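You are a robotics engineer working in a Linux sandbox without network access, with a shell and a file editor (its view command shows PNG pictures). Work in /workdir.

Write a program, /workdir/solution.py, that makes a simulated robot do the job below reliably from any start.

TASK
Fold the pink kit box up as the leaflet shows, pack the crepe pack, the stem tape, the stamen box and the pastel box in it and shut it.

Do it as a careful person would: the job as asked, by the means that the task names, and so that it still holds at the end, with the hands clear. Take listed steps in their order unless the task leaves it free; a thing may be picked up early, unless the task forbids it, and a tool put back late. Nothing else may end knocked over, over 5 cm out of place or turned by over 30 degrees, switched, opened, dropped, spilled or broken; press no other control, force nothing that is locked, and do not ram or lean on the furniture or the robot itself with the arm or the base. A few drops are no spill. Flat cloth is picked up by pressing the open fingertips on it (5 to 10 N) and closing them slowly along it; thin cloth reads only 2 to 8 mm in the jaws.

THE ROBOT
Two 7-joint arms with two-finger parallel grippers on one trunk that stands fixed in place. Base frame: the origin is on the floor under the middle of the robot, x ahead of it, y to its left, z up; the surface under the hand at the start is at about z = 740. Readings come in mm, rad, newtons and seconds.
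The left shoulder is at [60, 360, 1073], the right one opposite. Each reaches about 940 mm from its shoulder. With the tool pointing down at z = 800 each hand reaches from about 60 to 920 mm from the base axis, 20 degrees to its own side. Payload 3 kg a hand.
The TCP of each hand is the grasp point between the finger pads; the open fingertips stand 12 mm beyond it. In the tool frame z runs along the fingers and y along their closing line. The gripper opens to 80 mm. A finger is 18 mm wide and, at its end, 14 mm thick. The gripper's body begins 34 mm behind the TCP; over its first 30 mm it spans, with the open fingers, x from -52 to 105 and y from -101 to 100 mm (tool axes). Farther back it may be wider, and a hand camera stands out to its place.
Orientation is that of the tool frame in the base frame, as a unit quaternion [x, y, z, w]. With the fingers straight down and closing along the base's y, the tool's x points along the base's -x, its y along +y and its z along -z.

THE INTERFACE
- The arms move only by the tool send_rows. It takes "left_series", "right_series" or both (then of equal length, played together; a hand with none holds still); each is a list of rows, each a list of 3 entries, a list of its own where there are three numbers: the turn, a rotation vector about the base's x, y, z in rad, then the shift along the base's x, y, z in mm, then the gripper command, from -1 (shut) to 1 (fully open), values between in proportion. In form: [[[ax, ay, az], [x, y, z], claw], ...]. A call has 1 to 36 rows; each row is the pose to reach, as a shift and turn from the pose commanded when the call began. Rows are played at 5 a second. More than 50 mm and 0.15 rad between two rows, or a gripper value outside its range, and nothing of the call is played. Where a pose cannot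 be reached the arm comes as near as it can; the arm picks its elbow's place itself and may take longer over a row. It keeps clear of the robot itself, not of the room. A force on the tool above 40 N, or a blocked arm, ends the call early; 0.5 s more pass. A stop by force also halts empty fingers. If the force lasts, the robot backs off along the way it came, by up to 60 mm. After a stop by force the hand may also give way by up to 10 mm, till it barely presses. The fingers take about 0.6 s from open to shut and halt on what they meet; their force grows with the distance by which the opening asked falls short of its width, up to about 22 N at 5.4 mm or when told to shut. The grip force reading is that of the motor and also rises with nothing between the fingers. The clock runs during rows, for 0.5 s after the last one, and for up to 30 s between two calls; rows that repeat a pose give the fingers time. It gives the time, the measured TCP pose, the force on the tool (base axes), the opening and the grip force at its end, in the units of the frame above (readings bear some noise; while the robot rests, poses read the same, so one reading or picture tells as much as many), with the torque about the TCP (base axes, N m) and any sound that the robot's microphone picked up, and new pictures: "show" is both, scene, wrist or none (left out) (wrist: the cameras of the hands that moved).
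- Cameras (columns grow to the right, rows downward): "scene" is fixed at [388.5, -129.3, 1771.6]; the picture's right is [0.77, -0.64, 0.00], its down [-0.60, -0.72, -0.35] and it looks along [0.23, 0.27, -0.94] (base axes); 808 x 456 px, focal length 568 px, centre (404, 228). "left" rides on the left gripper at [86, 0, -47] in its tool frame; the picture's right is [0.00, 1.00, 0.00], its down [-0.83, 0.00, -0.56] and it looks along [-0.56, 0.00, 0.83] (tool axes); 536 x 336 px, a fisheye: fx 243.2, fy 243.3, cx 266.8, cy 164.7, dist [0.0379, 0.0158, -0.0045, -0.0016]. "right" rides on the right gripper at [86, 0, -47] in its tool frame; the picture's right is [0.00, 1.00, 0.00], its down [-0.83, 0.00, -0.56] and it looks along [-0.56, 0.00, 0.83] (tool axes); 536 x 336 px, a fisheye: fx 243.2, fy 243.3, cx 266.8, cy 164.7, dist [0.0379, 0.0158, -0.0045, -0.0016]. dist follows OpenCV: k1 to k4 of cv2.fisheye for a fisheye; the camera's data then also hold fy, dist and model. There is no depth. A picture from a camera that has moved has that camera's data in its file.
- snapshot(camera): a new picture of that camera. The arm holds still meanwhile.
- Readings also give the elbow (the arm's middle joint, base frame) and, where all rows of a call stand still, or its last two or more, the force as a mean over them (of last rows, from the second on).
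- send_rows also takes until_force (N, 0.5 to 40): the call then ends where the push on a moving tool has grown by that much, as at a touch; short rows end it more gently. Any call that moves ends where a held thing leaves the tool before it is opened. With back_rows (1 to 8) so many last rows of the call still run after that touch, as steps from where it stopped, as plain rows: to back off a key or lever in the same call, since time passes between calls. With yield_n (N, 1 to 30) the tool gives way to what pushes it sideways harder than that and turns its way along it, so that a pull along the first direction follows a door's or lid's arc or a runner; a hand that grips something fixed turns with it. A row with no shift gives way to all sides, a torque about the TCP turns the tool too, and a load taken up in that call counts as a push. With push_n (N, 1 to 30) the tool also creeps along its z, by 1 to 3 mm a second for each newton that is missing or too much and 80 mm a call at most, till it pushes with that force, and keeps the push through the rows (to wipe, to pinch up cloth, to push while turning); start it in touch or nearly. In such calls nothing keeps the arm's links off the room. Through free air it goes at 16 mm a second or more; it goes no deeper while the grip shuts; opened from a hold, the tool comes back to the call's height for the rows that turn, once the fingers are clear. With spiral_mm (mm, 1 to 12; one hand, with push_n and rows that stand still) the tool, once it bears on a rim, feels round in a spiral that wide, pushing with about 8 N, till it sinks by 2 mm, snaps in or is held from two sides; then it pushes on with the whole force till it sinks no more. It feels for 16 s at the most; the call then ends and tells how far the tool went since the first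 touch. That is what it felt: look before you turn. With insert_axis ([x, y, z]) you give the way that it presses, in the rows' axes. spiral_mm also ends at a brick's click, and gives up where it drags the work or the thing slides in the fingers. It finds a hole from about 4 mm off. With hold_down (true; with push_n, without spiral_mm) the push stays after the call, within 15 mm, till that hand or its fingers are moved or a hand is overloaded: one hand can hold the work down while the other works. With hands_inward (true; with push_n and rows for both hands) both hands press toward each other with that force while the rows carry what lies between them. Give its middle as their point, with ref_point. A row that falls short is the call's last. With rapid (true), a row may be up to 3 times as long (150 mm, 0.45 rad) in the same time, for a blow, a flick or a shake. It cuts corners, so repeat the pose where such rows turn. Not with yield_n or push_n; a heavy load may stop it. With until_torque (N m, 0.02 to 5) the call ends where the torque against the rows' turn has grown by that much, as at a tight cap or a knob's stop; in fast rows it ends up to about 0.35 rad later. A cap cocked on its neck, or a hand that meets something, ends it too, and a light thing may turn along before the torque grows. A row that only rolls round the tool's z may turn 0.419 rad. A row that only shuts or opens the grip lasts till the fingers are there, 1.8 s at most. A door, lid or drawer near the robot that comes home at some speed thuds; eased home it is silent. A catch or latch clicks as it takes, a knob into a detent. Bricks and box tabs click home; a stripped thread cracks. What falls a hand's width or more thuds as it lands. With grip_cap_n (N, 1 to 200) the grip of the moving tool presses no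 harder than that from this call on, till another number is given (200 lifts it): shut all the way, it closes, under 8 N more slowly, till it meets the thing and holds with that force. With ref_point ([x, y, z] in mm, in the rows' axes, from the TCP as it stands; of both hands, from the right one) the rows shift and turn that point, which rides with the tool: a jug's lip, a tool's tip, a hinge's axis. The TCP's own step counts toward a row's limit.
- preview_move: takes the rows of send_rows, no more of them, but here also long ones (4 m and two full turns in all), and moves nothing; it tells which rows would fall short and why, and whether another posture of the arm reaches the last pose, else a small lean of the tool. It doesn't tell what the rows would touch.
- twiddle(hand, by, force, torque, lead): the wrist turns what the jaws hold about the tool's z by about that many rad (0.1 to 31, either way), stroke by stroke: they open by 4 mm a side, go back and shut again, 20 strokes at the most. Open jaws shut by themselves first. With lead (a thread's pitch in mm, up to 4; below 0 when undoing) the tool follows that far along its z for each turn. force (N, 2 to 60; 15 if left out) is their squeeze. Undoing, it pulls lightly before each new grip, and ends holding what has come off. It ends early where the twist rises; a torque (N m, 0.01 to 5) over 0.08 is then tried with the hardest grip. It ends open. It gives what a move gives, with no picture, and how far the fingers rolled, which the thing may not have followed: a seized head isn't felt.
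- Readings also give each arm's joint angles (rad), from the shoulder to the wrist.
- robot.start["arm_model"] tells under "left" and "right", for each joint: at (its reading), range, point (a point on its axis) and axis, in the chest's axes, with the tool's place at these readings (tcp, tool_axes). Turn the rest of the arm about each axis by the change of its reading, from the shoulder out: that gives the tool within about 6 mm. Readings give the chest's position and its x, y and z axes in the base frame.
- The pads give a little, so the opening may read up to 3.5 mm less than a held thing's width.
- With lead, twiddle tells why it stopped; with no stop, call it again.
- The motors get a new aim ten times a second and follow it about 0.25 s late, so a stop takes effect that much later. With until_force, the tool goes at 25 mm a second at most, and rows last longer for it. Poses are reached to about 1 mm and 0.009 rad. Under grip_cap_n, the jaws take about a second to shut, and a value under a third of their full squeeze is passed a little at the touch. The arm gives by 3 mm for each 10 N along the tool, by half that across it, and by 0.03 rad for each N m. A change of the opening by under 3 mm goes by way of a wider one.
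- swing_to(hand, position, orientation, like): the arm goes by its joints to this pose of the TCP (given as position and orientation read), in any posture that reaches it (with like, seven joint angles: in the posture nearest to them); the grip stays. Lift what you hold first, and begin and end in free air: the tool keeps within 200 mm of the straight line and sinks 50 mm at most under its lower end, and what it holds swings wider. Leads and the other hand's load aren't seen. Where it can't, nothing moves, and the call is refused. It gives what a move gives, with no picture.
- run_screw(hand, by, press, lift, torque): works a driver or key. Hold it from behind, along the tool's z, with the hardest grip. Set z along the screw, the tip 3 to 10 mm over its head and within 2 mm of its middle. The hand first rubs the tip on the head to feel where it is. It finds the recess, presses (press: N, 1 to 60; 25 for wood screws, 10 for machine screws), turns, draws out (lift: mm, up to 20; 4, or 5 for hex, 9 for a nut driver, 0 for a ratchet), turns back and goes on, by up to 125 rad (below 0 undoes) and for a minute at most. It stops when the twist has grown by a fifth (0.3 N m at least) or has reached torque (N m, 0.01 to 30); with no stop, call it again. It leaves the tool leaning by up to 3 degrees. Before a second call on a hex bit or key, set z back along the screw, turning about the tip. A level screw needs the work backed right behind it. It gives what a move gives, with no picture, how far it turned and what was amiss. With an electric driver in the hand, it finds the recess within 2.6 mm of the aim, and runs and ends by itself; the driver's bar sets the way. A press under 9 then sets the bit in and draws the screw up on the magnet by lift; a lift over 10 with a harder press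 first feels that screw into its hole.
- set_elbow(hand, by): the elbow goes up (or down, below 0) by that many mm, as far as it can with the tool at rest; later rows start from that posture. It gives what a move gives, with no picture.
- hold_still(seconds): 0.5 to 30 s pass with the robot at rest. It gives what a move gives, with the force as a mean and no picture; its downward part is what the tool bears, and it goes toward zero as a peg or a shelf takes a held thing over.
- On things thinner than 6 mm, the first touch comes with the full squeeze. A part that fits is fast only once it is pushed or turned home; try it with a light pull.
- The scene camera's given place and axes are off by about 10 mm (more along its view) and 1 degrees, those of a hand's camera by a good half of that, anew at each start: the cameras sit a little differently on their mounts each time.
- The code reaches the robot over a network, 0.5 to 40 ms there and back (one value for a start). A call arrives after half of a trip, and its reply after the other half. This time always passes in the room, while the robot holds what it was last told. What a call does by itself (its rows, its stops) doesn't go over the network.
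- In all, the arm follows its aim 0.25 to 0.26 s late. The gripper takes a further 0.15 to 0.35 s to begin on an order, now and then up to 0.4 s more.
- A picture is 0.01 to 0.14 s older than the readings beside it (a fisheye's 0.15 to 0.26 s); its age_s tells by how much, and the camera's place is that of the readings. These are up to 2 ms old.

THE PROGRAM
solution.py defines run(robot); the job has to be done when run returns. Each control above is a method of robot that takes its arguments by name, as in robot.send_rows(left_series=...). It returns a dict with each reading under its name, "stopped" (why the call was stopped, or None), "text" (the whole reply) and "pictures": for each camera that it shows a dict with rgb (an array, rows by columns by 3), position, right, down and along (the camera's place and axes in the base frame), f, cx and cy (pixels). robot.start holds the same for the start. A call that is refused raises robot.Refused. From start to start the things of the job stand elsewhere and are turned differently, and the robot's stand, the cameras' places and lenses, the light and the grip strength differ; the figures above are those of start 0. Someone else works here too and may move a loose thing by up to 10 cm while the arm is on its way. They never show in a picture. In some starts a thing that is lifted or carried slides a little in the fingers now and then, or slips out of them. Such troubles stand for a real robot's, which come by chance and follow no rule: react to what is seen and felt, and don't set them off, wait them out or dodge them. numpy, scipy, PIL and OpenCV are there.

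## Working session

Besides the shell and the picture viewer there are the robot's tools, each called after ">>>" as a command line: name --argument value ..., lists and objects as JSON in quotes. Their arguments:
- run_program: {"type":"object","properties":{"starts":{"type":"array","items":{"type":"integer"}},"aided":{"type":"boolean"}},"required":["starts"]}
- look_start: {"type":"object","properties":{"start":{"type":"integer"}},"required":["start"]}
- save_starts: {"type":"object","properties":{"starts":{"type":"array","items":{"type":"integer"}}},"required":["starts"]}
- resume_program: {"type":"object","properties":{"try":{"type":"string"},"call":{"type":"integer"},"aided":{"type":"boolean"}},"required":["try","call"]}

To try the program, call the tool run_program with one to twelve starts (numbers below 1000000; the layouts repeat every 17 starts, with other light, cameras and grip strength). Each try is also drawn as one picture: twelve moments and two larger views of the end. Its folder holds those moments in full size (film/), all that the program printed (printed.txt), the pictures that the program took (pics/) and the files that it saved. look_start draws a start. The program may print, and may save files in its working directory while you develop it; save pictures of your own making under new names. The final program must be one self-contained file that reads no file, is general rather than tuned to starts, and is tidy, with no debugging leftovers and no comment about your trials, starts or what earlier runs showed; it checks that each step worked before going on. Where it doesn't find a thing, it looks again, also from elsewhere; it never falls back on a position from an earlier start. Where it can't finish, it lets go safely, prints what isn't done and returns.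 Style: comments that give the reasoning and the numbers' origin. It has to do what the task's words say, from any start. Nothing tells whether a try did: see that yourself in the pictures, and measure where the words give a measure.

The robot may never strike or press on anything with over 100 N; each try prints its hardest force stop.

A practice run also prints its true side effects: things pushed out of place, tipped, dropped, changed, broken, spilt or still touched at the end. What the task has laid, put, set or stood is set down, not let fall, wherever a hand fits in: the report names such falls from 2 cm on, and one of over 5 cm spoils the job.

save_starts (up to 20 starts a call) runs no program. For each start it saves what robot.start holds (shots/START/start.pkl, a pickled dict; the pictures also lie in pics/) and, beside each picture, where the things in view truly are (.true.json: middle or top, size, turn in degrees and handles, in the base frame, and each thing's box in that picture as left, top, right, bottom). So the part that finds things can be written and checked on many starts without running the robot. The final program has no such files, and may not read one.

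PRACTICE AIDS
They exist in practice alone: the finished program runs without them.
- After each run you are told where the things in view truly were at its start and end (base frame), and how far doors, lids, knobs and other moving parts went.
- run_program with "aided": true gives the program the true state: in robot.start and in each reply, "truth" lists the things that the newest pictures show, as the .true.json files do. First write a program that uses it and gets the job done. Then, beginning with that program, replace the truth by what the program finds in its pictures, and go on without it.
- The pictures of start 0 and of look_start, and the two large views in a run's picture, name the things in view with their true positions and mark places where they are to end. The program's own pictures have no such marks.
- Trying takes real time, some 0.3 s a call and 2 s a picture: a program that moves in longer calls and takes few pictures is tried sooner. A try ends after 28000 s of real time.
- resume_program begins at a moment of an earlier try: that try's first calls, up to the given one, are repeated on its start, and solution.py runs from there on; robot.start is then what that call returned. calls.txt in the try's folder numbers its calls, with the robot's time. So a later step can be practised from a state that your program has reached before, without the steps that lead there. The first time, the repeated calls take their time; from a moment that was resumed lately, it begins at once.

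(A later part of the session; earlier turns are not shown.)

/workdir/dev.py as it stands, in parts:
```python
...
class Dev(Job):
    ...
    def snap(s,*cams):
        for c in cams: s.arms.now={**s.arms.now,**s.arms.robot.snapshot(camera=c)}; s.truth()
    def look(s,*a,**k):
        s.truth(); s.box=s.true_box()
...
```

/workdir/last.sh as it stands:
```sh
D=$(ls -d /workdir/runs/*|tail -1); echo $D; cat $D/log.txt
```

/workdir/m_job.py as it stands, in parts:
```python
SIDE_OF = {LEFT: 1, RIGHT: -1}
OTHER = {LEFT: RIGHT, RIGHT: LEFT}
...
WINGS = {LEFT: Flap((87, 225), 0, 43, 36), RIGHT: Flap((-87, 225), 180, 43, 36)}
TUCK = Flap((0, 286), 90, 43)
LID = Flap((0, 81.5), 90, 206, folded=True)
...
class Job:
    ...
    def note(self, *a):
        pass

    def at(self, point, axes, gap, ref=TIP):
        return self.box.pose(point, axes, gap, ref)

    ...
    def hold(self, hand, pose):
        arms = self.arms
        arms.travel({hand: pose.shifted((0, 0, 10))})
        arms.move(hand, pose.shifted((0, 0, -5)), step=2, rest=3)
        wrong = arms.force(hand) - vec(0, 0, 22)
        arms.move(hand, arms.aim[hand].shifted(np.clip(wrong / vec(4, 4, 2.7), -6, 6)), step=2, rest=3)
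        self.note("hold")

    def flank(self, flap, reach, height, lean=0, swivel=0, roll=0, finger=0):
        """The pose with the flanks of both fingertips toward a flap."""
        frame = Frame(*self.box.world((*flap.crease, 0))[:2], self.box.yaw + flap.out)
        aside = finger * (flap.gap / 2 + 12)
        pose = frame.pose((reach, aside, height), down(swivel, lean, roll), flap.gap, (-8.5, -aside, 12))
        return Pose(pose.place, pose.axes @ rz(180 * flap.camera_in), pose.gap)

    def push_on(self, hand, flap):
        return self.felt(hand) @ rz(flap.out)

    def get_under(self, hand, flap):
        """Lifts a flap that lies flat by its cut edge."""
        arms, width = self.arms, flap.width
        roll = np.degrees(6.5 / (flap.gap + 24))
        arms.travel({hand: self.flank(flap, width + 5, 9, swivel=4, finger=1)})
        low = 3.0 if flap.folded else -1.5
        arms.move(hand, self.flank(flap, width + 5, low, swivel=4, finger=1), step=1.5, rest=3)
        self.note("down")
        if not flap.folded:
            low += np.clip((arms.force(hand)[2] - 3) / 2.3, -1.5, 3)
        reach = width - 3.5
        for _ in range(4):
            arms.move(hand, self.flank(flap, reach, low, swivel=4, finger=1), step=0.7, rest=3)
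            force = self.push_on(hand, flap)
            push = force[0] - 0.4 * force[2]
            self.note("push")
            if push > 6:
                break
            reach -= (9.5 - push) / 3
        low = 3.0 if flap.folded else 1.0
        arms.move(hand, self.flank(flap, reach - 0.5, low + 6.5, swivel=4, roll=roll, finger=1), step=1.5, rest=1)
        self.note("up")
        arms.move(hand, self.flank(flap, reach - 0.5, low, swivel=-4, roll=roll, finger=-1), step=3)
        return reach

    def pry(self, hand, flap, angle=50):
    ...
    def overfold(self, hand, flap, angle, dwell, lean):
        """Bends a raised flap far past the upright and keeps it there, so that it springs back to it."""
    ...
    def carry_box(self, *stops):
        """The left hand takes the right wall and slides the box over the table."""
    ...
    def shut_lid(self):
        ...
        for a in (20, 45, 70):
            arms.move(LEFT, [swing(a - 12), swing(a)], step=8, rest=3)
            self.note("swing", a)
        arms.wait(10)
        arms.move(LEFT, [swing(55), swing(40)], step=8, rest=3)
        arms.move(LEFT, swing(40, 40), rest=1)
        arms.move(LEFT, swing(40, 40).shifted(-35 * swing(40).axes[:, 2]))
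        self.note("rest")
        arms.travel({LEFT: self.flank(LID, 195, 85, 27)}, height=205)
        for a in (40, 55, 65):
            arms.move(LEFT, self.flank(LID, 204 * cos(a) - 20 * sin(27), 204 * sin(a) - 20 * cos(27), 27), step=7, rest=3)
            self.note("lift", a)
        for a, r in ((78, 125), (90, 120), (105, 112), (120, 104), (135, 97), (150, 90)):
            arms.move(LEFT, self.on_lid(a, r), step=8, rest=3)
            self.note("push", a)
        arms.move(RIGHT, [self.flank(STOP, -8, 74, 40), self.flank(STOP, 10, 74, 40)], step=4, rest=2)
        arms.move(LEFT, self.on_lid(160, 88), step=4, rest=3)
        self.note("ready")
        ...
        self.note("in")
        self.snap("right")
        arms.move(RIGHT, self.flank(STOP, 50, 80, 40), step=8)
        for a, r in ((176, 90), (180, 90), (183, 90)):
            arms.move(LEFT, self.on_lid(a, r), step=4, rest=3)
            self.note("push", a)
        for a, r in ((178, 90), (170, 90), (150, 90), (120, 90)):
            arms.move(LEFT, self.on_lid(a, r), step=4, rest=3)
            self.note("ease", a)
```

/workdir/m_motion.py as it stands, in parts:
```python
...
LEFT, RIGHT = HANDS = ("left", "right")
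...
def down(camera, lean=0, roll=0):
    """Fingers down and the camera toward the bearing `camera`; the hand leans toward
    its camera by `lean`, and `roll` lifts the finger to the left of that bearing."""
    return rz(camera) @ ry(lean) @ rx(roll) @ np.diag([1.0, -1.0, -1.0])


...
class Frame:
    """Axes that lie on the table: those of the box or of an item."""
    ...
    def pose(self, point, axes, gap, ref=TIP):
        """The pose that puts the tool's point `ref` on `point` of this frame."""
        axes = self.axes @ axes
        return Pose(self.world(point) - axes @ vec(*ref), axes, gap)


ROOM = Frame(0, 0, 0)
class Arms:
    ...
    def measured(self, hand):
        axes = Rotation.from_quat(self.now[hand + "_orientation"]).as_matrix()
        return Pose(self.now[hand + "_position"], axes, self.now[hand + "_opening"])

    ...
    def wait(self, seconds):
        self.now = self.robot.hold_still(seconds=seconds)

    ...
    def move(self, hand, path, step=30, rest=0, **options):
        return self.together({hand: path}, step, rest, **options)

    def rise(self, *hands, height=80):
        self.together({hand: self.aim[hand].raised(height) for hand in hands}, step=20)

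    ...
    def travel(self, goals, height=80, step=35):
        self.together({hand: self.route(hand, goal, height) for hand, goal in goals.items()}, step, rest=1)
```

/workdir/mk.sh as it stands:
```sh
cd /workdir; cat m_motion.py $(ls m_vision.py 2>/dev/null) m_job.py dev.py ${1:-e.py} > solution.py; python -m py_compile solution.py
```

View /workdir/start0/pics/000_scene.png

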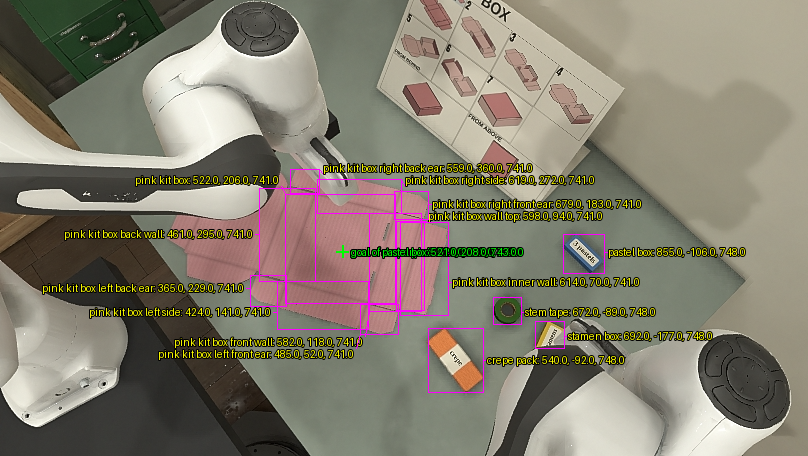

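View /workdir/runs/029_start2/film.png

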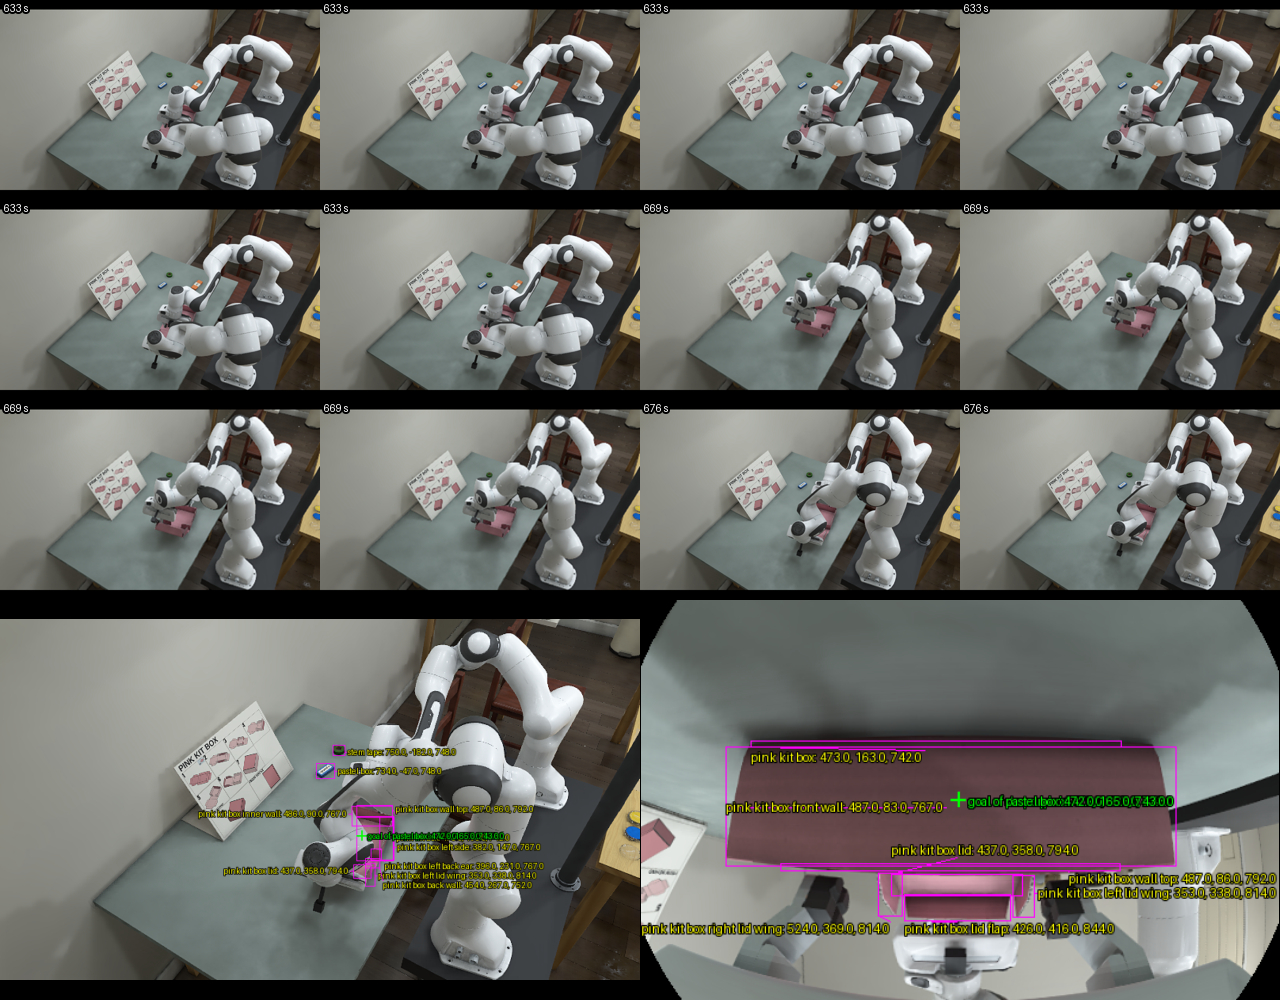

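```bash
cd /workdir; python - <<'E'
s=open('m_job.py').read()
s=s.replace("""        arms.travel({LEFT: self.flank(LID, 195, 85, 27)}, height=205)
        for a in (40, 55, 65):""","""        arms.travel({LEFT: self.flank(LID, 222, 62, 27)}, height=190)
        for a in (25, 40, 55, 65):""")
open('m_job.py','w').write(s)
E
sh mk.sh
```

```text
(no output)
```

>>> resume_program --try "025_start2" --call 234 --aided true

```text
start 2: the program ran to its end; ended at 724 s after 41 calls; force stops 0; side effects: kit box lid is still touched; picture: runs/030_start2/film.png
truly, at the start (base frame, mm): pink kit box middle [605.0, 191.0, 741.0], turned 32.0 degrees; crepe pack middle [509.0, -184.0, 748.0], turned 84.0 degrees; pink kit box inside top [605.0, 192.0, 743.0], turned 32.0 degrees; stem tape middle [750.0, -182.0, 748.0], turned 102.0 degrees; stamen box middle [574.0, -74.0, 748.0], turned 16.0 degrees; pastel box middle [734.0, -47.0, 748.0], turned 77.0 degrees; pink kit box left back ear middle [450.0, 218.0, 741.0], turned to 0.0 degrees (shut 90.0, open 0.0); pink kit box left side middle [506.0, 128.0, 741.0], turned to 0.0 degrees (shut 90.0, open 0.0); pink kit box back wall middle [548.0, 281.0, 741.0], turned to -0.0 degrees (shut 90.0, open 0.0); pink kit box left lid wing middle [402.0, 313.0, 741.0], turned to 0.0 degrees (shut 90.0, open 0.0); pink kit box lid middle [494.0, 368.0, 741.0], turned to 0.0 degrees (shut 90.0, open 0.0); pink kit box left front ear middle [564.0, 37.0, 741.0], turned to -0.0 degrees (shut 90.0, open 0.0); pink kit box front wall middle [663.0, 100.0, 741.0], turned to -0.0 degrees (shut 90.0, open 0.0); pink kit box right back ear middle [647.0, 344.0, 741.0], turned to 0.0 degrees (shut 90.0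, open 0.0); pink kit box right side middle [704.0, 253.0, 741.0], turned to 0.0 degrees (shut 90.0, open 0.0); pink kit box wall top middle [678.0, 76.0, 741.0], turned to -0.0 degrees (shut 90.0, open 0.0)
truly, at the end (base frame, mm): pink kit box middle [474.0, 159.0, 741.0], turned 10.0 degrees; stem tape middle [750.0, -182.0, 748.0], turned 102.0 degrees; stamen box middle [574.0, -74.0, 748.0], turned 16.0 degrees; pastel box middle [734.0, -47.0, 748.0], turned 77.0 degrees; pink kit box lid middle [464.0, 217.0, 852.0], turned to 57.3 degrees (shut 90.0, open 0.0); pink kit box wall top middle [488.0, 82.0, 792.0], turned to 92.7 degrees (shut 90.0, open 0.0); pink kit box lid flap middle [474.0, 159.0, 902.0], turned to 93.3 degrees (shut 90.0, open 0.0); pink kit box front wall middle [489.0, 79.0, 767.0], turned to 89.5 degrees (shut 90.0, open 0.0); pink kit box inner wall middle [488.0, 86.0, 767.0], turned to 86.4 degrees (shut 90.0, open 0.0); pink kit box left lid wing middle [382.0, 184.0, 844.0], turned to 91.7 degrees (shut 90.0, open 0.0); pink kit box right lid wing middle [553.0, 215.0, 844.0], turned to 90.3 degrees (shut 90.0, open 0.0); pink kit box back wall middle [458.0, 249.0, 765.0], turned to 66.6 degrees (shut 90.0, open 0.0); pink kit box left back ear middle [398.0, 226.0, 767.0], turned to 88.0 degrees (shut 90.0, open 0.0); pink kit box right back ear middle [522.0, 248.0, 767.0], turned to 88.0 degrees (shut 90.0, open 0.0); pink kit box left side middle [384.0, 143.0, 767.0], turned to 89.5 degrees (shut 90.0, open 0.0); pink kit box right side middle [565.0, 176.0, 767.0], turned to 89.5 degrees (shut 90.0, open 0.0)
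truly, parts that move: pink kit box left back ear turns from 90 (shut) to 0 (open) degrees: 0 at the start, 0 to 90.1 on the way, 88 at the end; pink kit box left side turns from 90 (shut) to 0 (open) degrees: 0 at the start, 0 to 89.5 on the way, 89.5 at the end; pink kit box back wall turns from 90 (shut) to 0 (open) degrees: -0 at the start, -0.2 to 90.5 on the way, 66.6 at the end; pink kit box left lid wing turns from 90 (shut) to 0 (open) degrees: 0 at the start, 0 to 91.8 on the way, 91.7 at the end; pink kit box lid turns from 90 (shut) to 0 (open) degrees: 0 at the start, -0.7 to 92.1 on the way, 57.3 at the end; pink kit box left front ear turns from 90 (shut) to 0 (open) degrees: -0 at the start, -0 to -0 on the way, -0 at the end; pink kit box front wall turns from 90 (shut) to 0 (open) degrees: -0 at the start, -0 to 89.5 on the way, 89.5 at the end; pink kit box right back ear turns from 90 (shut) to 0 (open) degrees: 0 at the start, 0 to 90 on the way, 88 at the end
```

```bash
cd /workdir; sh last.sh
```

```text
/workdir/runs/030_start2
hold R [0.4,-73.1,59.7] F [-1.3,-0.6,19.7] g79 471 169 741 10 0 | iw=90 lbe=86 llw=92 ls=89 lf=93 rbe=82 rlw=93 rs=90
pinch L [86.1,232.0,29.2] F [-0.3,-0.3,0.2] g3 471 169 742 10 0 | iw=88 rlw=90
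swing 20 L [85.4,216.0,79.5] F [0.6,0.2,-0.5] g3 471 169 745 10 3 | bw=10 l=7
swing 45 L [85.4,171.1,128.6] F [1.3,2.3,-0.0] g3 471 169 745 10 2 | bw=33 l=12 rbe=84 rs=89
swing 70 L [85.4,108.7,154.1] F [2.8,1.7,0.1] g3 471 169 744 10 1 | bw=63 iw=87 lbe=88 l=8 rbe=88 rlw=91
rest L [85.4,171.8,153.4] F [-0.1,0.5,0.3] g40 471 169 742 10 0 | bw=25 lbe=87 ls=90 rbe=83 rlw=90 rs=90 l=0
lift 25 L [-0.7,264.8,65.2] F [-0.1,0.1,-0.2] g50 471 169 742 10 0 | bw=26
lift 40 L [-1.1,236.5,109.6] F [-0.1,-0.0,0.0] g50 471 169 742 10 0 | bw=38 l=2 rbe=85
lift 55 L [-0.2,196.7,145.7] F [0.2,-0.0,0.0] g50 471 169 743 10 1 | bw=51 l=5 rbe=87
lift 65 L [-0.4,165.8,163.6] F [-0.1,0.8,-0.1] g50 471 169 743 10 1 | bw=60 lbe=88 l=6 rbe=88
push 78 L [-0.7,128.3,169.8] F [-0.1,0.6,0.0] g50 471 169 743 10 1 | bw=71 l=8
push 90 L [-1.4,90.5,169.9] F [-0.2,0.7,0.2] g50 471 169 743 10 1 | bw=84 lbe=89 rbe=89
push 105 L [-0.8,61.1,158.3] F [0.2,1.3,0.2] g50 471 169 743 10 1 | bw=90 lbe=90 l=13 rbe=90
push 120 L [-1.2,37.9,140.3] F [-0.1,0.6,1.4] g50 471 169 742 10 0 | l=30
push 135 L [-0.9,21.2,119.0] F [-0.1,0.4,1.4] g50 471 169 742 10 0 | l=44
push 150 L [-0.4,11.7,95.2] F [0.2,-0.2,1.5] g50 471 169 741 10 0 | l=60
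ready L [-0.5,7.0,81.2] F [0.6,-0.3,1.3] g50 473 168 741 11 0 | iw=86 l=70
tuck R [0.7,-75.0,68.8] F [-0.0,-0.7,-0.4] g49 473 168 741 11 0 | fw=90 l=71 lf=105 wt=93
in L [0.1,3.2,72.1] F [0.8,5.4,9.0] g50 474 167 741 11 0 | l=78 lf=123
push 176 L [0.2,-0.5,56.9] F [-0.1,-0.0,1.2] g50 474 165 741 11 0 | l=91 lf=93
push 180 L [-0.1,-0.8,55.0] F [-1.2,-0.5,12.4] g50 474 165 741 11 0 | l=92
push 183 L [0.0,-0.8,54.7] F [-3.1,-0.9,28.2] g50 474 165 741 11 0 | lf=94
ease 178 L [0.0,-0.9,55.1] F [1.3,1.7,7.2] g50 474 165 741 11 0 |
ease 170 L [-1.0,0.2,66.3] F [-0.4,0.2,0.6] g50 473 165 741 11 0 | bw=88 l=85 lf=93
ease 150 L [-0.2,12.3,95.4] F [0.2,0.3,0.1] g50 474 163 741 10 0 | bw=84 lbe=89 l=66 rbe=89
ease 120 L [-0.9,45.4,127.4] F [-0.0,0.4,0.3] g50 474 159 741 10 0 | bw=67 lbe=88 l=57 rbe=88
```

```bash
cd /workdir; for r in 016 018 019 020 025; do echo == $r; sed -n '/^@guarded/,$p' runs/${r}_start2/solution.py; done; cat runs/025_start2/log.txt | cut -c1-130
```

```text
== 016
@guarded
def run(robot):
    j=Dev(robot); a=j.arms
    j.slide_blank(470,300,None,30); j.slide_blank(470,300,95,30); j.slide_blank(451,244,95,12)
    log([np.round(a.now[h+'_joint angles'],1) for h in HANDS])
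    a.travel({LEFT:j.at((170,0,80),down(0),44),RIGHT:j.at((-60,0,80),down(180,5),80)}); j.snap('left','right')
    j.hold(RIGHT,-60,0,180,5)
    j.pry(LEFT,(91.5,0),0,51.5,50); j.look()
    a.travel({RIGHT:j.at((-170,0,80),down(180),44),LEFT:j.at((60,0,80),down(0,5),80)})
    j.hold(LEFT,60,0,0,5)
    j.pry(RIGHT,(-91.5,0),180,51.5,50); a.rise(*HANDS); j.note('end')
== 018
@guarded
def run(robot):
    j=Dev(robot); a=j.arms
    a.travel({LEFT:j.at((160,0,80),down(0),60),RIGHT:j.at((-55,0,80),down(180,5),80)})
    j.hold(RIGHT,-55,0,180,5)
    j.overfold({LEFT:((91.5,0),0)},51.5,150,15,lean=25); j.look()
    a.travel({RIGHT:j.at((-160,0,80),down(180),60),LEFT:j.at((55,0,80),down(0,5),80)}); j.look()
    j.hold(LEFT,55,0,0,5); j.snap('right')
    j.overfold({RIGHT:((-91.5,0),180)},51.5,150,15,lean=25); j.look(); a.rise(*HANDS)
    for h,s in SIDE_OF.items():
        a.travel({h:j.at((s*130,0,80),down(90-90*s,12),0),OTHER[h]:j.at((-s*110,0,80),down(90),50)}); j.look()
        j.pinch_wall(OTHER[h],-s*91.5,0,90); j.look()
        for e in (1,-1): j.fold_ear(h,s,e)
        j.snap('scene')
        a.move(OTHER[h],a.aim[OTHER[h]].opened(50),rest=2); a.rise(OTHER[h]); j.look(); j.note('open')
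    j.snap('left','right')
== 019
@guarded
def run(robot):
    j=Dev(robot); a=j.arms
    for h,e in ((LEFT,1),(RIGHT,-1),(LEFT,-1),(RIGHT,1)):
        j.look(); j.fold_ear(h,e); j.snap('left','right')
    j.snap('scene')
== 020
@guarded
def run(robot):
    j=Dev(robot); a=j.arms
    a.travel({LEFT:j.at((0,-190,80),down(90),36),RIGHT:j.at((-60,115,80),down(90,15),80)}); j.snap('left','right')
    j.hold(RIGHT,0,115,90,15)
    j.pry(LEFT,INNER,60); j.note('rest')
    j.overfold(LEFT,INNER,170,15,0); j.snap('left')
    j.raise_front(); j.snap('left','scene')
== 025
@guarded
def run(robot):
    j=Dev(robot); a=j.arms; j.quiet=('push','pinch')
    a.travel({RIGHT:ROOM.pose((420,0,90),down(270),60)})
    j.carry_box(Frame(640,200,95)); j.snap('left'); j.look()
    for h,s in SIDE_OF.items():
        a.travel({h:j.flank(WINGS[h],50,80),OTHER[h]:j.at((-52*s,220,80),down(90+90*s,5),80)}); j.snap('left','right'); j.look()
        j.hold(OTHER[h],-52*s,220,90+90*s,5)
        j.pry(h,WINGS[h]); j.overfold(h,WINGS[h],158,15,20)
    a.rise(*HANDS)
    a.travel({RIGHT:ROOM.pose((420,-100,90),down(270),60)}); j.look()
    j.carry_box(Frame(540,230,55),Frame(470,170,10)); j.snap('left'); j.look()
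    a.travel({LEFT:j.flank(TUCK,50,80),RIGHT:j.at((0,165,80),down(-90,10),80)}); j.snap('left','right'); j.look()
    j.hold(RIGHT,0,165,-90,10)
    j.pry(LEFT,TUCK); j.overfold(LEFT,TUCK,158,15,20); a.rise(*HANDS); j.snap('left','right','scene')
carried L [31.9,-102.2,29.6] F [0.4,-0.3,0.2] g3 639 200 742 95 0 | fw=90 iw=95 lbe=86 lfe=90 ls=89 rbe=82 rfe=90 rs=90 wt=84
hold R [-51.4,219.5,3.6] F [-2.6,-0.1,16.8] g80 639 201 742 95 0 |
up L [139.4,225.7,5.2] F [8.0,0.8,-1.7] g37 640 200 742 95 0 | rlw=11
top L [124.6,224.9,27.8] F [11.2,2.1,5.6] g37 640 199 742 95 0 | llw=2 rlw=48
over L [64.3,224.9,13.8] F [2.1,0.3,2.4] g36 640 199 742 95 0 | rlw=156
free L [143.3,225.5,36.0] F [0.2,0.1,0.0] g36 640 200 742 95 0 | rlw=93
hold L [52.3,219.3,3.5] F [2.1,0.8,21.6] g80 639 199 742 95 0 | llw=1
up R [-139.3,223.2,3.9] F [-8.8,-2.1,2.6] g36 639 200 742 95 0 | llw=9
top R [-126.5,224.1,27.3] F [-13.9,0.4,5.4] g36 639 201 742 95 0 | llw=41
over R [-65.0,224.1,14.6] F [-0.7,0.2,3.7] g36 639 201 742 95 0 | llw=153
free R [-143.0,224.0,35.4] F [0.1,0.3,0.1] g35 639 201 742 95 0 | llw=92
carried L [2.0,81.4,29.0] F [-0.4,0.0,-0.1] g3 470 169 742 10 0 | iw=94 wt=85
hold R [1.1,165.7,4.7] F [-1.4,-1.1,15.6] g80 471 169 741 10 0 |
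up L [-1.0,338.1,5.1] F [-0.4,8.7,-1.5] g50 471 169 742 10 0 | lf=10
top L [0.2,322.5,28.6] F [-0.1,7.1,3.8] g50 471 169 742 10 0 | lf=50
over L [0.4,263.4,14.2] F [-1.5,1.3,2.1] g50 471 169 742 10 0 | lf=156
free L [-0.1,342.1,35.8] F [-0.1,0.3,-0.2] g50 471 169 742 10 0 | lf=93
```

```bash
cd /workdir; python - <<'E'
s=open('m_job.py').read()
s=s.replace("""            self.note("ease", a)
""","""            self.note("ease", a)
        for _ in range(3):
            arms.wait(20); self.snap("left", "right")
            self.note("later")
""")
open('m_job.py','w').write(s)
E
cat > e.py <<'E'
@guarded
def run(robot):
    j=Dev(robot); a=j.arms; j.quiet=('push','pinch','down','hold','up','lift','swing')
    a.travel({RIGHT:ROOM.pose((420,0,90),down(270),60)})
    j.carry_box(Frame(640,200,95)); j.snap('left'); j.look()
    for h,s in SIDE_OF.items():
        a.travel({h:j.flank(WINGS[h],50,80),OTHER[h]:j.at((-52*s,220,80),down(90+90*s,5),80)}); j.snap('left','right'); j.look()
        j.hold(OTHER[h],j.at((-52*s,220,3),down(90+90*s,5),80))
        j.pry(h,WINGS[h]); j.overfold(h,WINGS[h],108,15,20)
    a.rise(*HANDS)
    a.travel({RIGHT:ROOM.pose((420,-100,90),down(270),60)}); j.look()
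    j.carry_box(Frame(540,230,55),Frame(470,170,10)); j.snap('left'); j.look()
    a.travel({LEFT:j.flank(TUCK,50,80),RIGHT:j.at((0,165,80),down(-90,10),80)}); j.snap('left','right'); j.look()
    j.hold(RIGHT,j.at((0,165,3),down(-90,10),80))
    j.pry(LEFT,TUCK); j.overfold(LEFT,TUCK,142,15,20); a.rise(*HANDS); j.snap('left','right','scene'); j.look()
    j.quiet=('pinch','down','hold','up','lift','swing')
    j.shut_lid(); j.snap('left','right','scene')
E
sh mk.sh
```

```text
(no output)
```

>>> resume_program --try "024_start2" --call 164 --aided true

```text
start 2: the program ran to its end; ended at 462 s after 16 calls; force stops 1, the hardest at 40 N; side effects: kit box lid is still touched; picture: runs/031_start2/film.png
truly, at the start (base frame, mm): pink kit box middle [605.0, 191.0, 741.0], turned 32.0 degrees; crepe pack middle [509.0, -184.0, 748.0], turned 84.0 degrees; pink kit box inside top [605.0, 192.0, 743.0], turned 32.0 degrees; stem tape middle [750.0, -182.0, 748.0], turned 102.0 degrees; stamen box middle [574.0, -74.0, 748.0], turned 16.0 degrees; pastel box middle [734.0, -47.0, 748.0], turned 77.0 degrees; pink kit box left back ear middle [450.0, 218.0, 741.0], turned to 0.0 degrees (shut 90.0, open 0.0); pink kit box left side middle [506.0, 128.0, 741.0], turned to 0.0 degrees (shut 90.0, open 0.0); pink kit box back wall middle [548.0, 281.0, 741.0], turned to -0.0 degrees (shut 90.0, open 0.0); pink kit box left lid wing middle [402.0, 313.0, 741.0], turned to 0.0 degrees (shut 90.0, open 0.0); pink kit box lid middle [494.0, 368.0, 741.0], turned to 0.0 degrees (shut 90.0, open 0.0); pink kit box left front ear middle [564.0, 37.0, 741.0], turned to -0.0 degrees (shut 90.0, open 0.0); pink kit box front wall middle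 [663.0, 100.0, 741.0], turned to -0.0 degrees (shut 90.0, open 0.0); pink kit box right back ear middle [647.0, 344.0, 741.0], turned to 0.0 degrees (shut 90.0, open 0.0); pink kit box right side middle [704.0, 253.0, 741.0], turned to 0.0 degrees (shut 90.0, open 0.0); pink kit box wall top middle [678.0, 76.0, 741.0], turned to -0.0 degrees (shut 90.0, open 0.0)
truly, at the end (base frame, mm): pink kit box middle [640.0, 200.0, 741.0], turned 95.0 degrees; crepe pack middle [509.0, -184.0, 748.0], turned 84.0 degrees; pink kit box inside top [638.0, 200.0, 743.0], turned 95.0 degrees; stem tape middle [750.0, -182.0, 748.0], turned 102.0 degrees; stamen box middle [574.0, -74.0, 748.0], turned 16.0 degrees; pastel box middle [734.0, -47.0, 748.0], turned 77.0 degrees; pink kit box right lid wing middle [419.0, 288.0, 742.0], turned to 0.2 degrees (shut 90.0, open 0.0); pink kit box left lid wing middle [437.0, 76.0, 742.0], turned to 0.2 degrees (shut 90.0, open 0.0); pink kit box lid middle [431.0, 182.0, 741.0], turned to 0.0 degrees (shut 90.0, open 0.0); pink kit box lid flap middle [334.0, 174.0, 742.0], turned to 0.1 degrees (shut 90.0, open 0.0); pink kit box back wall middle [533.0, 191.0, 741.0], turned to -0.0 degrees (shut 90.0, open 0.0); pink kit box left back ear middle [565.0, 130.0, 768.0], turned to 85.9 degrees (shut 90.0, open 0.0); pink kit box right back ear middle [552.0, 256.0, 767.0], turned to 82.4 degrees (shut 90.0, open 0.0); pink kit box left side middle [648.0, 109.0, 767.0], turned to 88.9 degrees (shut 90.0, open 0.0); pink kit box right side middle [632.0, 292.0, 767.0], turned to 89.6 degrees (shut 90.0, open 0.0); pink kit box inner wall middle [714.0, 207.0, 768.0], turned to 94.8 degrees (shut 90.0, open 0.0)
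truly, parts that move: pink kit box left back ear turns from 90 (shut) to 0 (open) degrees: 0 at the start, 0 to 85.9 on the way, 85.9 at the end; pink kit box left side turns from 90 (shut) to 0 (open) degrees: 0 at the start, 0 to 88.9 on the way, 88.9 at the end; pink kit box back wall turns from 90 (shut) to 0 (open) degrees: -0 at the start, -0.1 to 0.2 on the way, -0 at the end; pink kit box left lid wing turns from 90 (shut) to 0 (open) degrees: 0 at the start, 0 to 0.2 on the way, 0.2 at the end; pink kit box lid turns from 90 (shut) to 0 (open) degrees: 0 at the start, 0 to 0 on the way, 0 at the end; pink kit box left front ear turns from 90 (shut) to 0 (open) degrees: -0 at the start, -0 to -0 on the way, -0 at the end; pink kit box front wall turns from 90 (shut) to 0 (open) degrees: -0 at the start, -0 to 89.5 on the way, 89.5 at the end; pink kit box right back ear turns from 90 (shut) to 0 (open) degrees: 0 at the start, 0 to 82.4 on the way, 82.4 at the end
```

```bash
cd /workdir; sh last.sh
```

```text
/workdir/runs/031_start2
carried L [32.5,-102.7,29.2] F [-0.3,-0.1,0.2] g2 639 200 742 95 0 | fw=90 iw=95 lbe=86 ls=89 rbe=82 rfe=90 rs=90 wt=84
TROUBLE L [144.2,225.5,0.8] F [1.1,-0.7,0.3] g36 640 200 741 95 0 |
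['stopped in row 9 (left hand): the force on the tool passed its limit at 40 N '] [-0.6,0.4,0.4,2.7,-1.2,0.2,-0.4] [0.6,0.7,0.3,2.0,-0.3,0.4,-0.5]
^^^^^^^^^^^^^^^^^^^^^^^^^^^
  File "solution.py", line 447, in t
    try: return tg(paths,*a,**k)
                ~~^^^^^^^^^^^^^^
  File "solution.py", line 160, in together
    raise Trouble(stopped or "a pose is out of the arm's reach")
<run_path>.Trouble: stopped in row 9 (left hand): the force on the tool passed its limit at 40 N (the readings are from after the stop); the commanded pose is now the measured one
```

```bash
cd /workdir; tail -5 runs/031_start2/calls.txt | cut -c1-400; grep -h -i "limit" runs/*/calls.txt | sort -u | cut -c1-220 | head -30; cat runs/031_start2/printed.txt | tail -5
```

```text
176 453.3 s send_rows
177 456.1 s send_rows
178 457.6 s send_rows
179 460.1 s send_rows
180 462.3 s send_rows
```

```bash
cd /workdir; sed -n '/def pry/,/def overfold/p' runs/025_start2/solution.py; grep -l "passed its limit" runs/*/log.txt runs/*/printed.txt; grep -h -B1 "passed its limit" runs/0[01]*/log.txt runs/02[0-4]*/log.txt | cut -c1-200 | head -50
```

```text
    def pry(self, hand, flap, angle=50):
        """Lifts a flap that lies flat by its cut edge."""
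        arms, width = self.arms, flap.width
        roll = np.degrees(6.5 / (flap.gap + 24))
        arms.travel({hand: self.flank(flap, width + 5, 9, swivel=4, finger=1)})
        arms.move(hand, self.flank(flap, width + 5, -1.5, swivel=4, finger=1), step=1.5, rest=1)
        reach = width - 3.5
        for _ in range(4):
            arms.move(hand, self.flank(flap, reach, -1.5, swivel=4, finger=1), step=0.7, rest=3)
            force = self.push_on(hand, flap)
            push = force[0] - 0.4 * force[2]
            self.note("push")
            if push > 6:
                break
            reach -= (9.5 - push) / 3
        arms.move(hand, self.flank(flap, reach - 0.5, 7.5, swivel=4, roll=roll, finger=1), step=1.5, rest=1)
        self.note("up")
        arms.move(hand, [self.flank(flap, reach - 0.5, 1, swivel=-4, roll=roll, finger=-1)]
                  + [self.flank(flap, (reach + 2) * cos(a), width * sin(a) - 7, swivel=-4 * (a < 25), finger=-1)
                     for a in np.linspace(15, angle, 6)], step=3, rest=3)
        self.note("top")
        push = self.push_on(hand, flap)[0]
        arms.move(hand, self.flank(flap, width + 8, width * sin(angle) - 4), step=8)
        return push > 1.2

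    def overfold(self, hand, flap, angle, dwell, lean):
runs/004_start1/log.txt
runs/006_start1/log.txt
runs/007_start1/log.txt
runs/010_start10/log.txt
runs/011_start10/log.txt
runs/015_start2/log.txt
runs/026_start2/log.txt
runs/027_start2/log.txt
runs/028_start2/log.txt
runs/029_start2/log.txt
runs/031_start2/log.txt
runs/015_start2/printed.txt
  ANG  [512.0, 208.0, 741.0] 108.0 0 {'rs': 0.0, 'ls': 0.0, 'rbe': 0.0, 'rfe': -0.0, 'lfe': 0.0, 'lbe': 0.0, 'fw': 0.0, 'bw': 0.0, 'wt': -0.0, 'iw': -0.0}
x153 t 16.0 L [155.1, 0.4, 0.2] F [0.7, 0.4, 1.6] g 60.2 R [-60.9, -1.0, 5.7] F [0.1, 0.8, 2.6] g 79.9 stops so far: 1, the hardest at 40 N stopped in row 2 (left hand): the force on the tool passed i
--
contact 157.0 0.5
pre L [171.0,-4.3,0.4] F [-0.4,0.0,-0.2] g 1.7 515 211 741 109 0 |  stopped in row 4 (left hand): the force on the tool passed its limit at 40 N (the readings are from after the 
--
----- back (0, -14, 12)
table L [160.9,1.1,0.3] F [-1.5,0.7,0.9] g 0.0 517 209 741 108 0 | rs=2 stopped in row 10 (left hand): the force on the tool passed its limit at 40 N (the readings are from after the
 L [160.0,0.0,0.3] F [0.2,0.6,0.8] g 0.0 R [-59.0,-0.2,5.6] F [0.7,0.3,0.3] g 80.0 517 209 741 108 0 | rs=2 stopped in row 4 (left hand): the force on the tool passed its limit at 40 N (the readings a
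--
table L [162.8,-3.1,0.3] F [-1.1,1.4,4.0] g 0.0 520 209 741 109 0 | ls=1 rs=3
 L [160.7,-4.1,0.3] F [5.8,4.6,12.6] g 0.0 R [-59.6,-1.6,5.8] F [-4.4,2.8,16.9] g 80.0 520 209 741 109 0 | ls=1 rs=3 stopped in row 6 (left hand): the force on the tool passed its limit at 40 N (the r
--
141.5 [144.3,0.5,0.2] [3.5,1.5,6.5]
 L [160.4,-2.7,0.2] F [-0.0,1.4,1.5] g 0.0 R [-59.6,-3.5,5.6] F [0.2,1.5,2.2] g 80.0 521 209 741 109 0 | ls=1 rs=3 stopped in row 4 (left hand): the force on the tool passed its limit at 40 N (the rea
--
hold L [-0.2,0.4,3.1] F [-2.5,1.4,14.5] g 80.1 544 242 741 15 0 | 
drag L [4.3,21.3,3.4] F [-0.5,0.0,0.5] g 80.1 542 259 741 15 0 |  stopped in row 6 (left hand): the force on the tool passed its limit at 40 N (the readings are from after the stop); the commanded pos
--
push 4 6 L [-46.6,72.2,3.4] F [0.5,-0.6,3.9] g 79.9 528 255 741 14 0 | 
push 4 6 L [-47.1,64.5,3.2] F [-0.1,0.5,-0.2] g 80.2 530 253 741 14 0 |  stopped in row 3 (left hand): the force on the tool passed its limit at 40 N (the readings are from after the stop); the comman
push 4 12 L [-46.7,72.3,3.4] F [-1.3,-1.1,1.5] g 80.2 529 253 741 14 0 | 
push 4 12 L [-47.0,65.3,3.3] F [-0.3,-0.7,0.5] g 80.3 530 252 741 14 0 |  stopped in row 3 (left hand): the force on the tool passed its limit at 40 N (the readings are from after the stop); the comma
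push 8 6 L [-46.1,70.7,3.2] F [-1.2,-3.9,9.2] g 79.2 529 255 741 14 0 | 
push 8 6 L [-46.9,64.9,3.3] F [0.2,-0.7,0.7] g 79.8 530 252 741 14 0 |  stopped in row 3 (left hand): the force on the tool passed its limit at 40 N (the readings are from after the stop); the command
--
two L [28.2,101.4,3.3] F [-1.3,3.3,9.6] g 40.4 R [-28.5,-100.5,3.5] F [-1.3,-1.6,4.0] g 39.8 519 248 741 27 0 | 
turn 1.5 8 L [19.5,103.7,3.6] F [-1.3,0.2,0.4] g 40.4 R [-16.9,-103.2,3.3] F [-1.5,-1.6,2.8] g 39.8 515 246 742 29 0 |  stopped in row 5 (right hand): the force on the tool passed its limit at 40 N (t
--
TROUBLE L [82.9,106.2,5.8] F [0.3,0.1,-0.2] g40 R [-76.4,-66.9,5.4] F [-1.6,-0.2,1.3] g40 532 246 742 39 0 |
['stopped in row 5 (right hand): the force on the tool passed its limit at 40 N (the readings are from after the stop); the commanded pose is now the measured one'] [-0.5,0.5,0.4,2.4,0.2,0.3,-1.9] [0.
```

View /workdir/runs/031_start2/film.png

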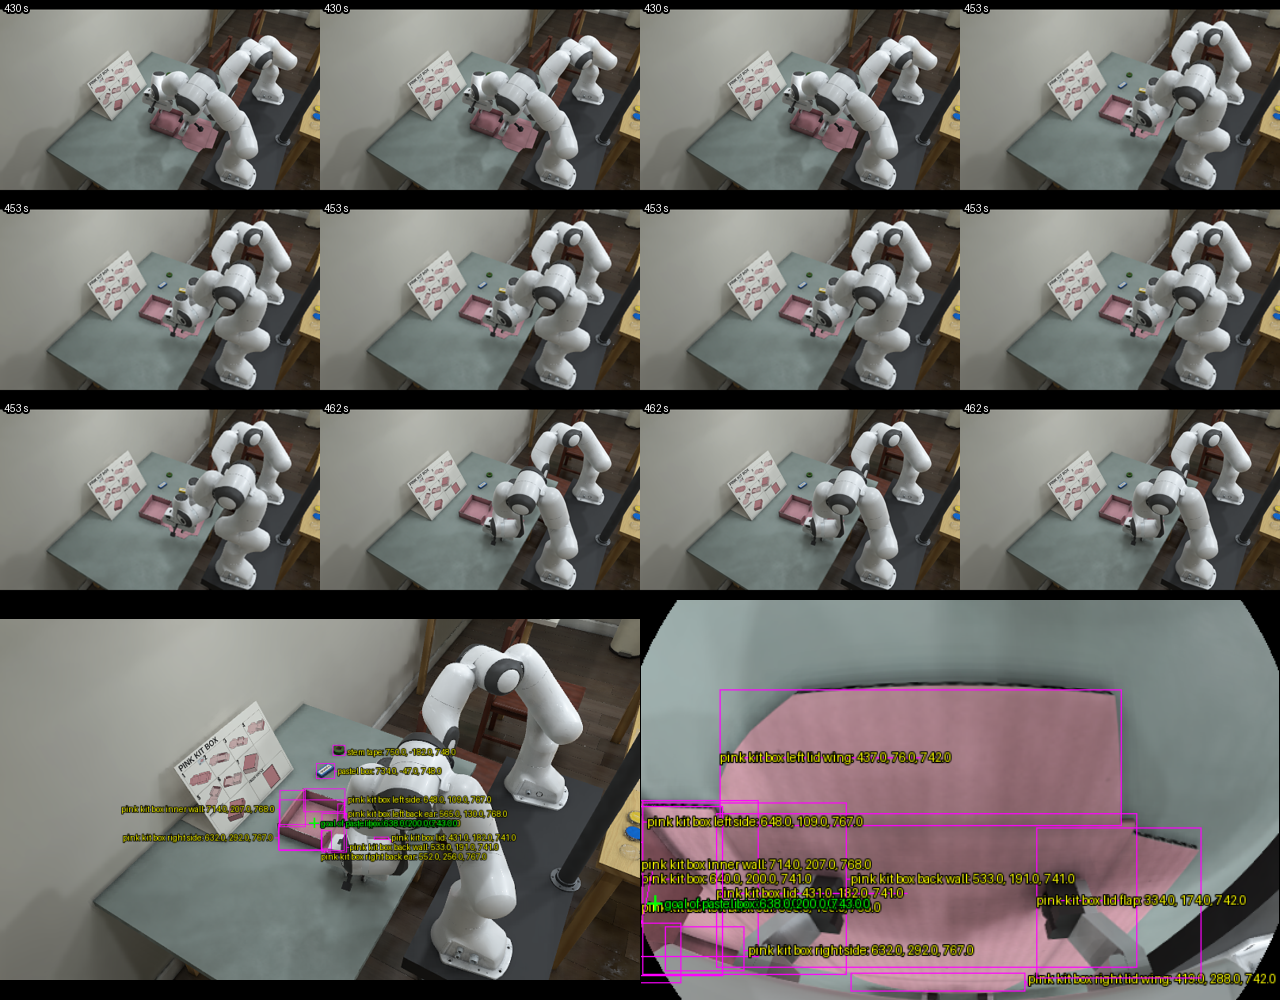

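```bash
cd /workdir; python - <<'E'
s=open('m_job.py').read()
a=s.index("        low = 3.0 if flap.folded else -1.5"); b=s.index("        arms.move(hand, self.flank(flap, reach - 0.5, low + 6.5")
s=s[:a]+'''        low = 3.0 if flap.folded else 1.3
        arms.move(hand, self.flank(flap, width + 5, low + 1.5, swivel=4, finger=1), step=1.5, rest=3)
        self.note("down")
        low -= np.clip(arms.measured(hand).place[2] - arms.aim[hand].place[2], -1.5, 1.5)
        arms.move(hand, self.flank(flap, width + 3.5, low, swivel=4, finger=1), step=0.7, rest=1)
        self.note("down")
        reach = width - 3.5
        for _ in range(4):
            arms.move(hand, self.flank(flap, reach, low, swivel=4, finger=1), step=0.7, rest=3)
            force = self.push_on(hand, flap)
            push = force[0] - 0.4 * force[2]
            self.note("push")
            if push > 6:
                break
            reach -= (9.5 - push) / 3
'''+s[b:]
open('m_job.py','w').write(s)
E
sed -i "s/j.quiet=('push','pinch','down','hold','up','lift','swing')/j.quiet=('pinch','hold','over','free')/" e.py; sh mk.sh
```

```text
(no output)
```

>>> resume_program --try "024_start2" --call 164 --aided true

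```text
start 2: the program ran to its end; ended at 787 s after 126 calls; force stops 0; side effects: none; picture: runs/032_start2/film.png
truly, at the start (base frame, mm): pink kit box middle [605.0, 191.0, 741.0], turned 32.0 degrees; crepe pack middle [509.0, -184.0, 748.0], turned 84.0 degrees; pink kit box inside top [605.0, 192.0, 743.0], turned 32.0 degrees; stem tape middle [750.0, -182.0, 748.0], turned 102.0 degrees; stamen box middle [574.0, -74.0, 748.0], turned 16.0 degrees; pastel box middle [734.0, -47.0, 748.0], turned 77.0 degrees; pink kit box left back ear middle [450.0, 218.0, 741.0], turned to 0.0 degrees (shut 90.0, open 0.0); pink kit box left side middle [506.0, 128.0, 741.0], turned to 0.0 degrees (shut 90.0, open 0.0); pink kit box back wall middle [548.0, 281.0, 741.0], turned to -0.0 degrees (shut 90.0, open 0.0); pink kit box left lid wing middle [402.0, 313.0, 741.0], turned to 0.0 degrees (shut 90.0, open 0.0); pink kit box lid middle [494.0, 368.0, 741.0], turned to 0.0 degrees (shut 90.0, open 0.0); pink kit box left front ear middle [564.0, 37.0, 741.0], turned to -0.0 degrees (shut 90.0, open 0.0); pink kit box front wall middle [663.0, 100.0, 741.0], turned to -0.0 degrees (shut 90.0, open 0.0); pink kit box right back ear middle [647.0, 344.0, 741.0], turned to 0.0 degrees (shut 90.0, open 0.0); pink kit box right side middle [704.0, 253.0, 741.0], turned to 0.0 degrees (shut 90.0, open 0.0); pink kit box wall top middle [678.0, 76.0, 741.0], turned to -0.0 degrees (shut 90.0, open 0.0)
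truly, at the end (base frame, mm): pink kit box middle [474.0, 171.0, 742.0], turned 11.0 degrees; crepe pack middle [509.0, -184.0, 748.0], turned 84.0 degrees; pink kit box inside top [474.0, 173.0, 743.0], turned 11.0 degrees; stem tape middle [750.0, -182.0, 748.0], turned 102.0 degrees; stamen box middle [574.0, -74.0, 748.0], turned 16.0 degrees; pastel box middle [734.0, -47.0, 748.0], turned 77.0 degrees; pink kit box wall top middle [489.0, 94.0, 792.0], turned to 94.9 degrees (shut 90.0, open 0.0); pink kit box front wall middle [490.0, 91.0, 767.0], turned to 89.5 degrees (shut 90.0, open 0.0); pink kit box inner wall middle [489.0, 98.0, 767.0], turned to 84.3 degrees (shut 90.0, open 0.0); pink kit box left front ear middle [428.0, 82.0, 767.0], turned to 89.6 degrees (shut 90.0, open 0.0); pink kit box right front ear middle [550.0, 107.0, 767.0], turned to 89.6 degrees (shut 90.0, open 0.0); pink kit box left back ear middle [396.0, 237.0, 767.0], turned to 85.8 degrees (shut 90.0, open 0.0); pink kit box right back ear middle [520.0, 264.0, 767.0], turned to 82.2 degrees (shut 90.0, open 0.0); pink kit box back wall middle [452.0, 276.0, 742.0], turned to -0.2 degrees (shut 90.0, open 0.0); pink kit box left side middle [384.0, 153.0, 767.0], turned to 89.8 degrees (shut 90.0, open 0.0); pink kit box right side middle [564.0, 189.0, 767.0], turned to 89.8 degrees (shut 90.0, open 0.0)
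truly, parts that move: pink kit box left back ear turns from 90 (shut) to 0 (open) degrees: 0 at the start, 0 to 85.9 on the way, 85.8 at the end; pink kit box left side turns from 90 (shut) to 0 (open) degrees: 0 at the start, 0 to 89.8 on the way, 89.8 at the end; pink kit box back wall turns from 90 (shut) to 0 (open) degrees: -0 at the start, -0.3 to -0 on the way, -0.2 at the end; pink kit box left lid wing turns from 90 (shut) to 0 (open) degrees: 0 at the start, 0 to 101.9 on the way, 59.5 at the end; pink kit box lid turns from 90 (shut) to 0 (open) degrees: 0 at the start, 0 to 0.1 on the way, 0.1 at the end; pink kit box left front ear turns from 90 (shut) to 0 (open) degrees: -0 at the start, -0 to 89.6 on the way, 89.6 at the end; pink kit box front wall turns from 90 (shut) to 0 (open) degrees: -0 at the start, -0 to 89.5 on the way, 89.5 at the end; pink kit box right back ear turns from 90 (shut) to 0 (open) degrees: 0 at the start, 0 to 82.4 on the way, 82.2 at the end
```

```bash
cd /workdir; sh last.sh
```

```text
/workdir/runs/032_start2
carried L [32.1,-102.8,29.3] F [-0.2,-0.1,0.1] g2 639 200 742 95 0 | fw=90 iw=95 lbe=86 ls=89 rbe=82 rfe=90 rs=90 wt=84
down L [144.2,224.6,3.8] F [-0.0,-0.0,0.1] g36 640 201 742 95 0 |
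down L [142.7,225.8,1.4] F [-0.6,0.1,0.2] g36 640 201 742 95 0 |
push L [140.5,225.6,1.8] F [10.3,0.5,0.1] g36 640 201 742 95 0 | rlw=1
up L [139.6,225.6,3.8] F [9.0,1.5,-1.7] g36 640 200 742 95 0 | rlw=8
top L [125.4,224.3,28.6] F [11.1,-0.5,5.6] g36 640 199 742 95 0 | llw=1 rlw=47
down R [-146.2,225.0,3.5] F [-0.1,0.1,-0.2] g35 640 199 742 95 0 | rlw=62
down R [-144.8,224.4,1.1] F [0.8,-0.3,1.1] g35 640 199 742 95 0 |
push R [-139.7,223.7,0.5] F [-4.7,0.3,0.2] g35 640 199 742 95 0 | llw=0
push R [-139.1,223.3,0.3] F [-9.9,0.8,1.8] g35 640 200 742 95 0 |
up R [-138.5,223.7,3.5] F [-9.1,0.6,2.8] g36 640 200 742 95 0 | llw=8
top R [-127.4,224.1,26.8] F [-16.7,2.5,7.0] g36 640 202 742 95 0 | llw=38
carried L [1.2,81.3,29.8] F [-0.3,0.1,-0.2] g2 470 172 742 10 0 | iw=94 llw=60 wt=85
down L [-0.4,345.1,3.8] F [-0.3,0.1,0.0] g50 471 173 742 10 0 |
down L [-0.7,343.7,1.8] F [-0.2,0.3,0.1] g50 471 173 742 10 0 |
push L [-0.3,339.6,1.3] F [-0.8,8.4,1.8] g50 471 173 742 10 0 |
up L [-0.6,338.3,4.9] F [-0.3,8.7,-0.8] g50 472 172 742 10 0 | lf=9
top L [0.6,323.4,28.4] F [0.4,6.5,2.4] g50 471 172 742 10 0 | lf=48
rest L [86.1,168.9,154.1] F [-0.7,0.0,-0.8] g40 470 171 741 11 0 | iw=85 ls=90 lf=84 rlw=50 wt=94
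push 78 L [0.3,126.5,170.6] F [-0.0,-0.1,0.1] g50 470 172 741 11 0 | iw=84 wt=95
push 90 L [-0.3,90.2,170.4] F [0.2,-0.3,0.0] g50 470 172 741 11 0 |
push 105 L [-0.3,61.6,159.6] F [0.1,-0.2,0.0] g50 470 172 741 11 0 |
push 120 L [-0.3,38.5,140.8] F [-0.0,-0.1,0.1] g50 470 172 741 11 0 |
push 135 L [0.0,21.5,119.3] F [-0.0,-0.1,0.0] g50 470 172 741 11 0 |
push 150 L [-0.2,11.6,96.3] F [0.0,-0.4,0.0] g50 470 172 741 11 0 |
ready L [0.5,6.8,81.6] F [0.3,-0.2,0.0] g50 474 171 742 11 0 |
tuck R [-0.6,-73.6,69.1] F [-0.3,0.2,-0.2] g50 474 171 742 11 0 |
in L [0.4,0.9,69.6] F [0.1,0.1,0.1] g50 474 171 742 11 0 |
push 176 L [0.1,-0.4,56.9] F [0.3,0.1,0.3] g50 474 171 742 11 0 |
push 180 L [-0.3,-1.0,51.2] F [-0.0,-0.2,-0.3] g50 474 171 742 11 0 |
push 183 L [0.4,-0.7,46.2] F [0.0,0.1,0.0] g50 474 171 742 11 0 |
ease 178 L [0.4,-1.6,53.7] F [0.1,-0.0,0.0] g50 474 171 742 11 0 |
ease 170 L [0.2,0.3,66.7] F [0.1,0.2,-0.2] g50 474 171 742 11 0 |
ease 150 L [0.4,12.6,96.5] F [-0.4,0.0,-0.1] g50 474 171 742 11 0 |
ease 120 L [0.5,44.9,128.0] F [-0.1,-0.2,0.1] g50 474 171 742 11 0 |
later L [0.5,44.9,128.0] F [0.0,-0.0,0.0] g50 474 171 742 11 0 | lfe=90 taken
later L [0.5,44.9,128.0] F [0.0,-0.0,-0.0] g50 474 171 742 11 0 | taken
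later L [0.5,44.9,128.0] F [-0.0,0.1,-0.0] g50 474 171 742 11 0 | taken
```

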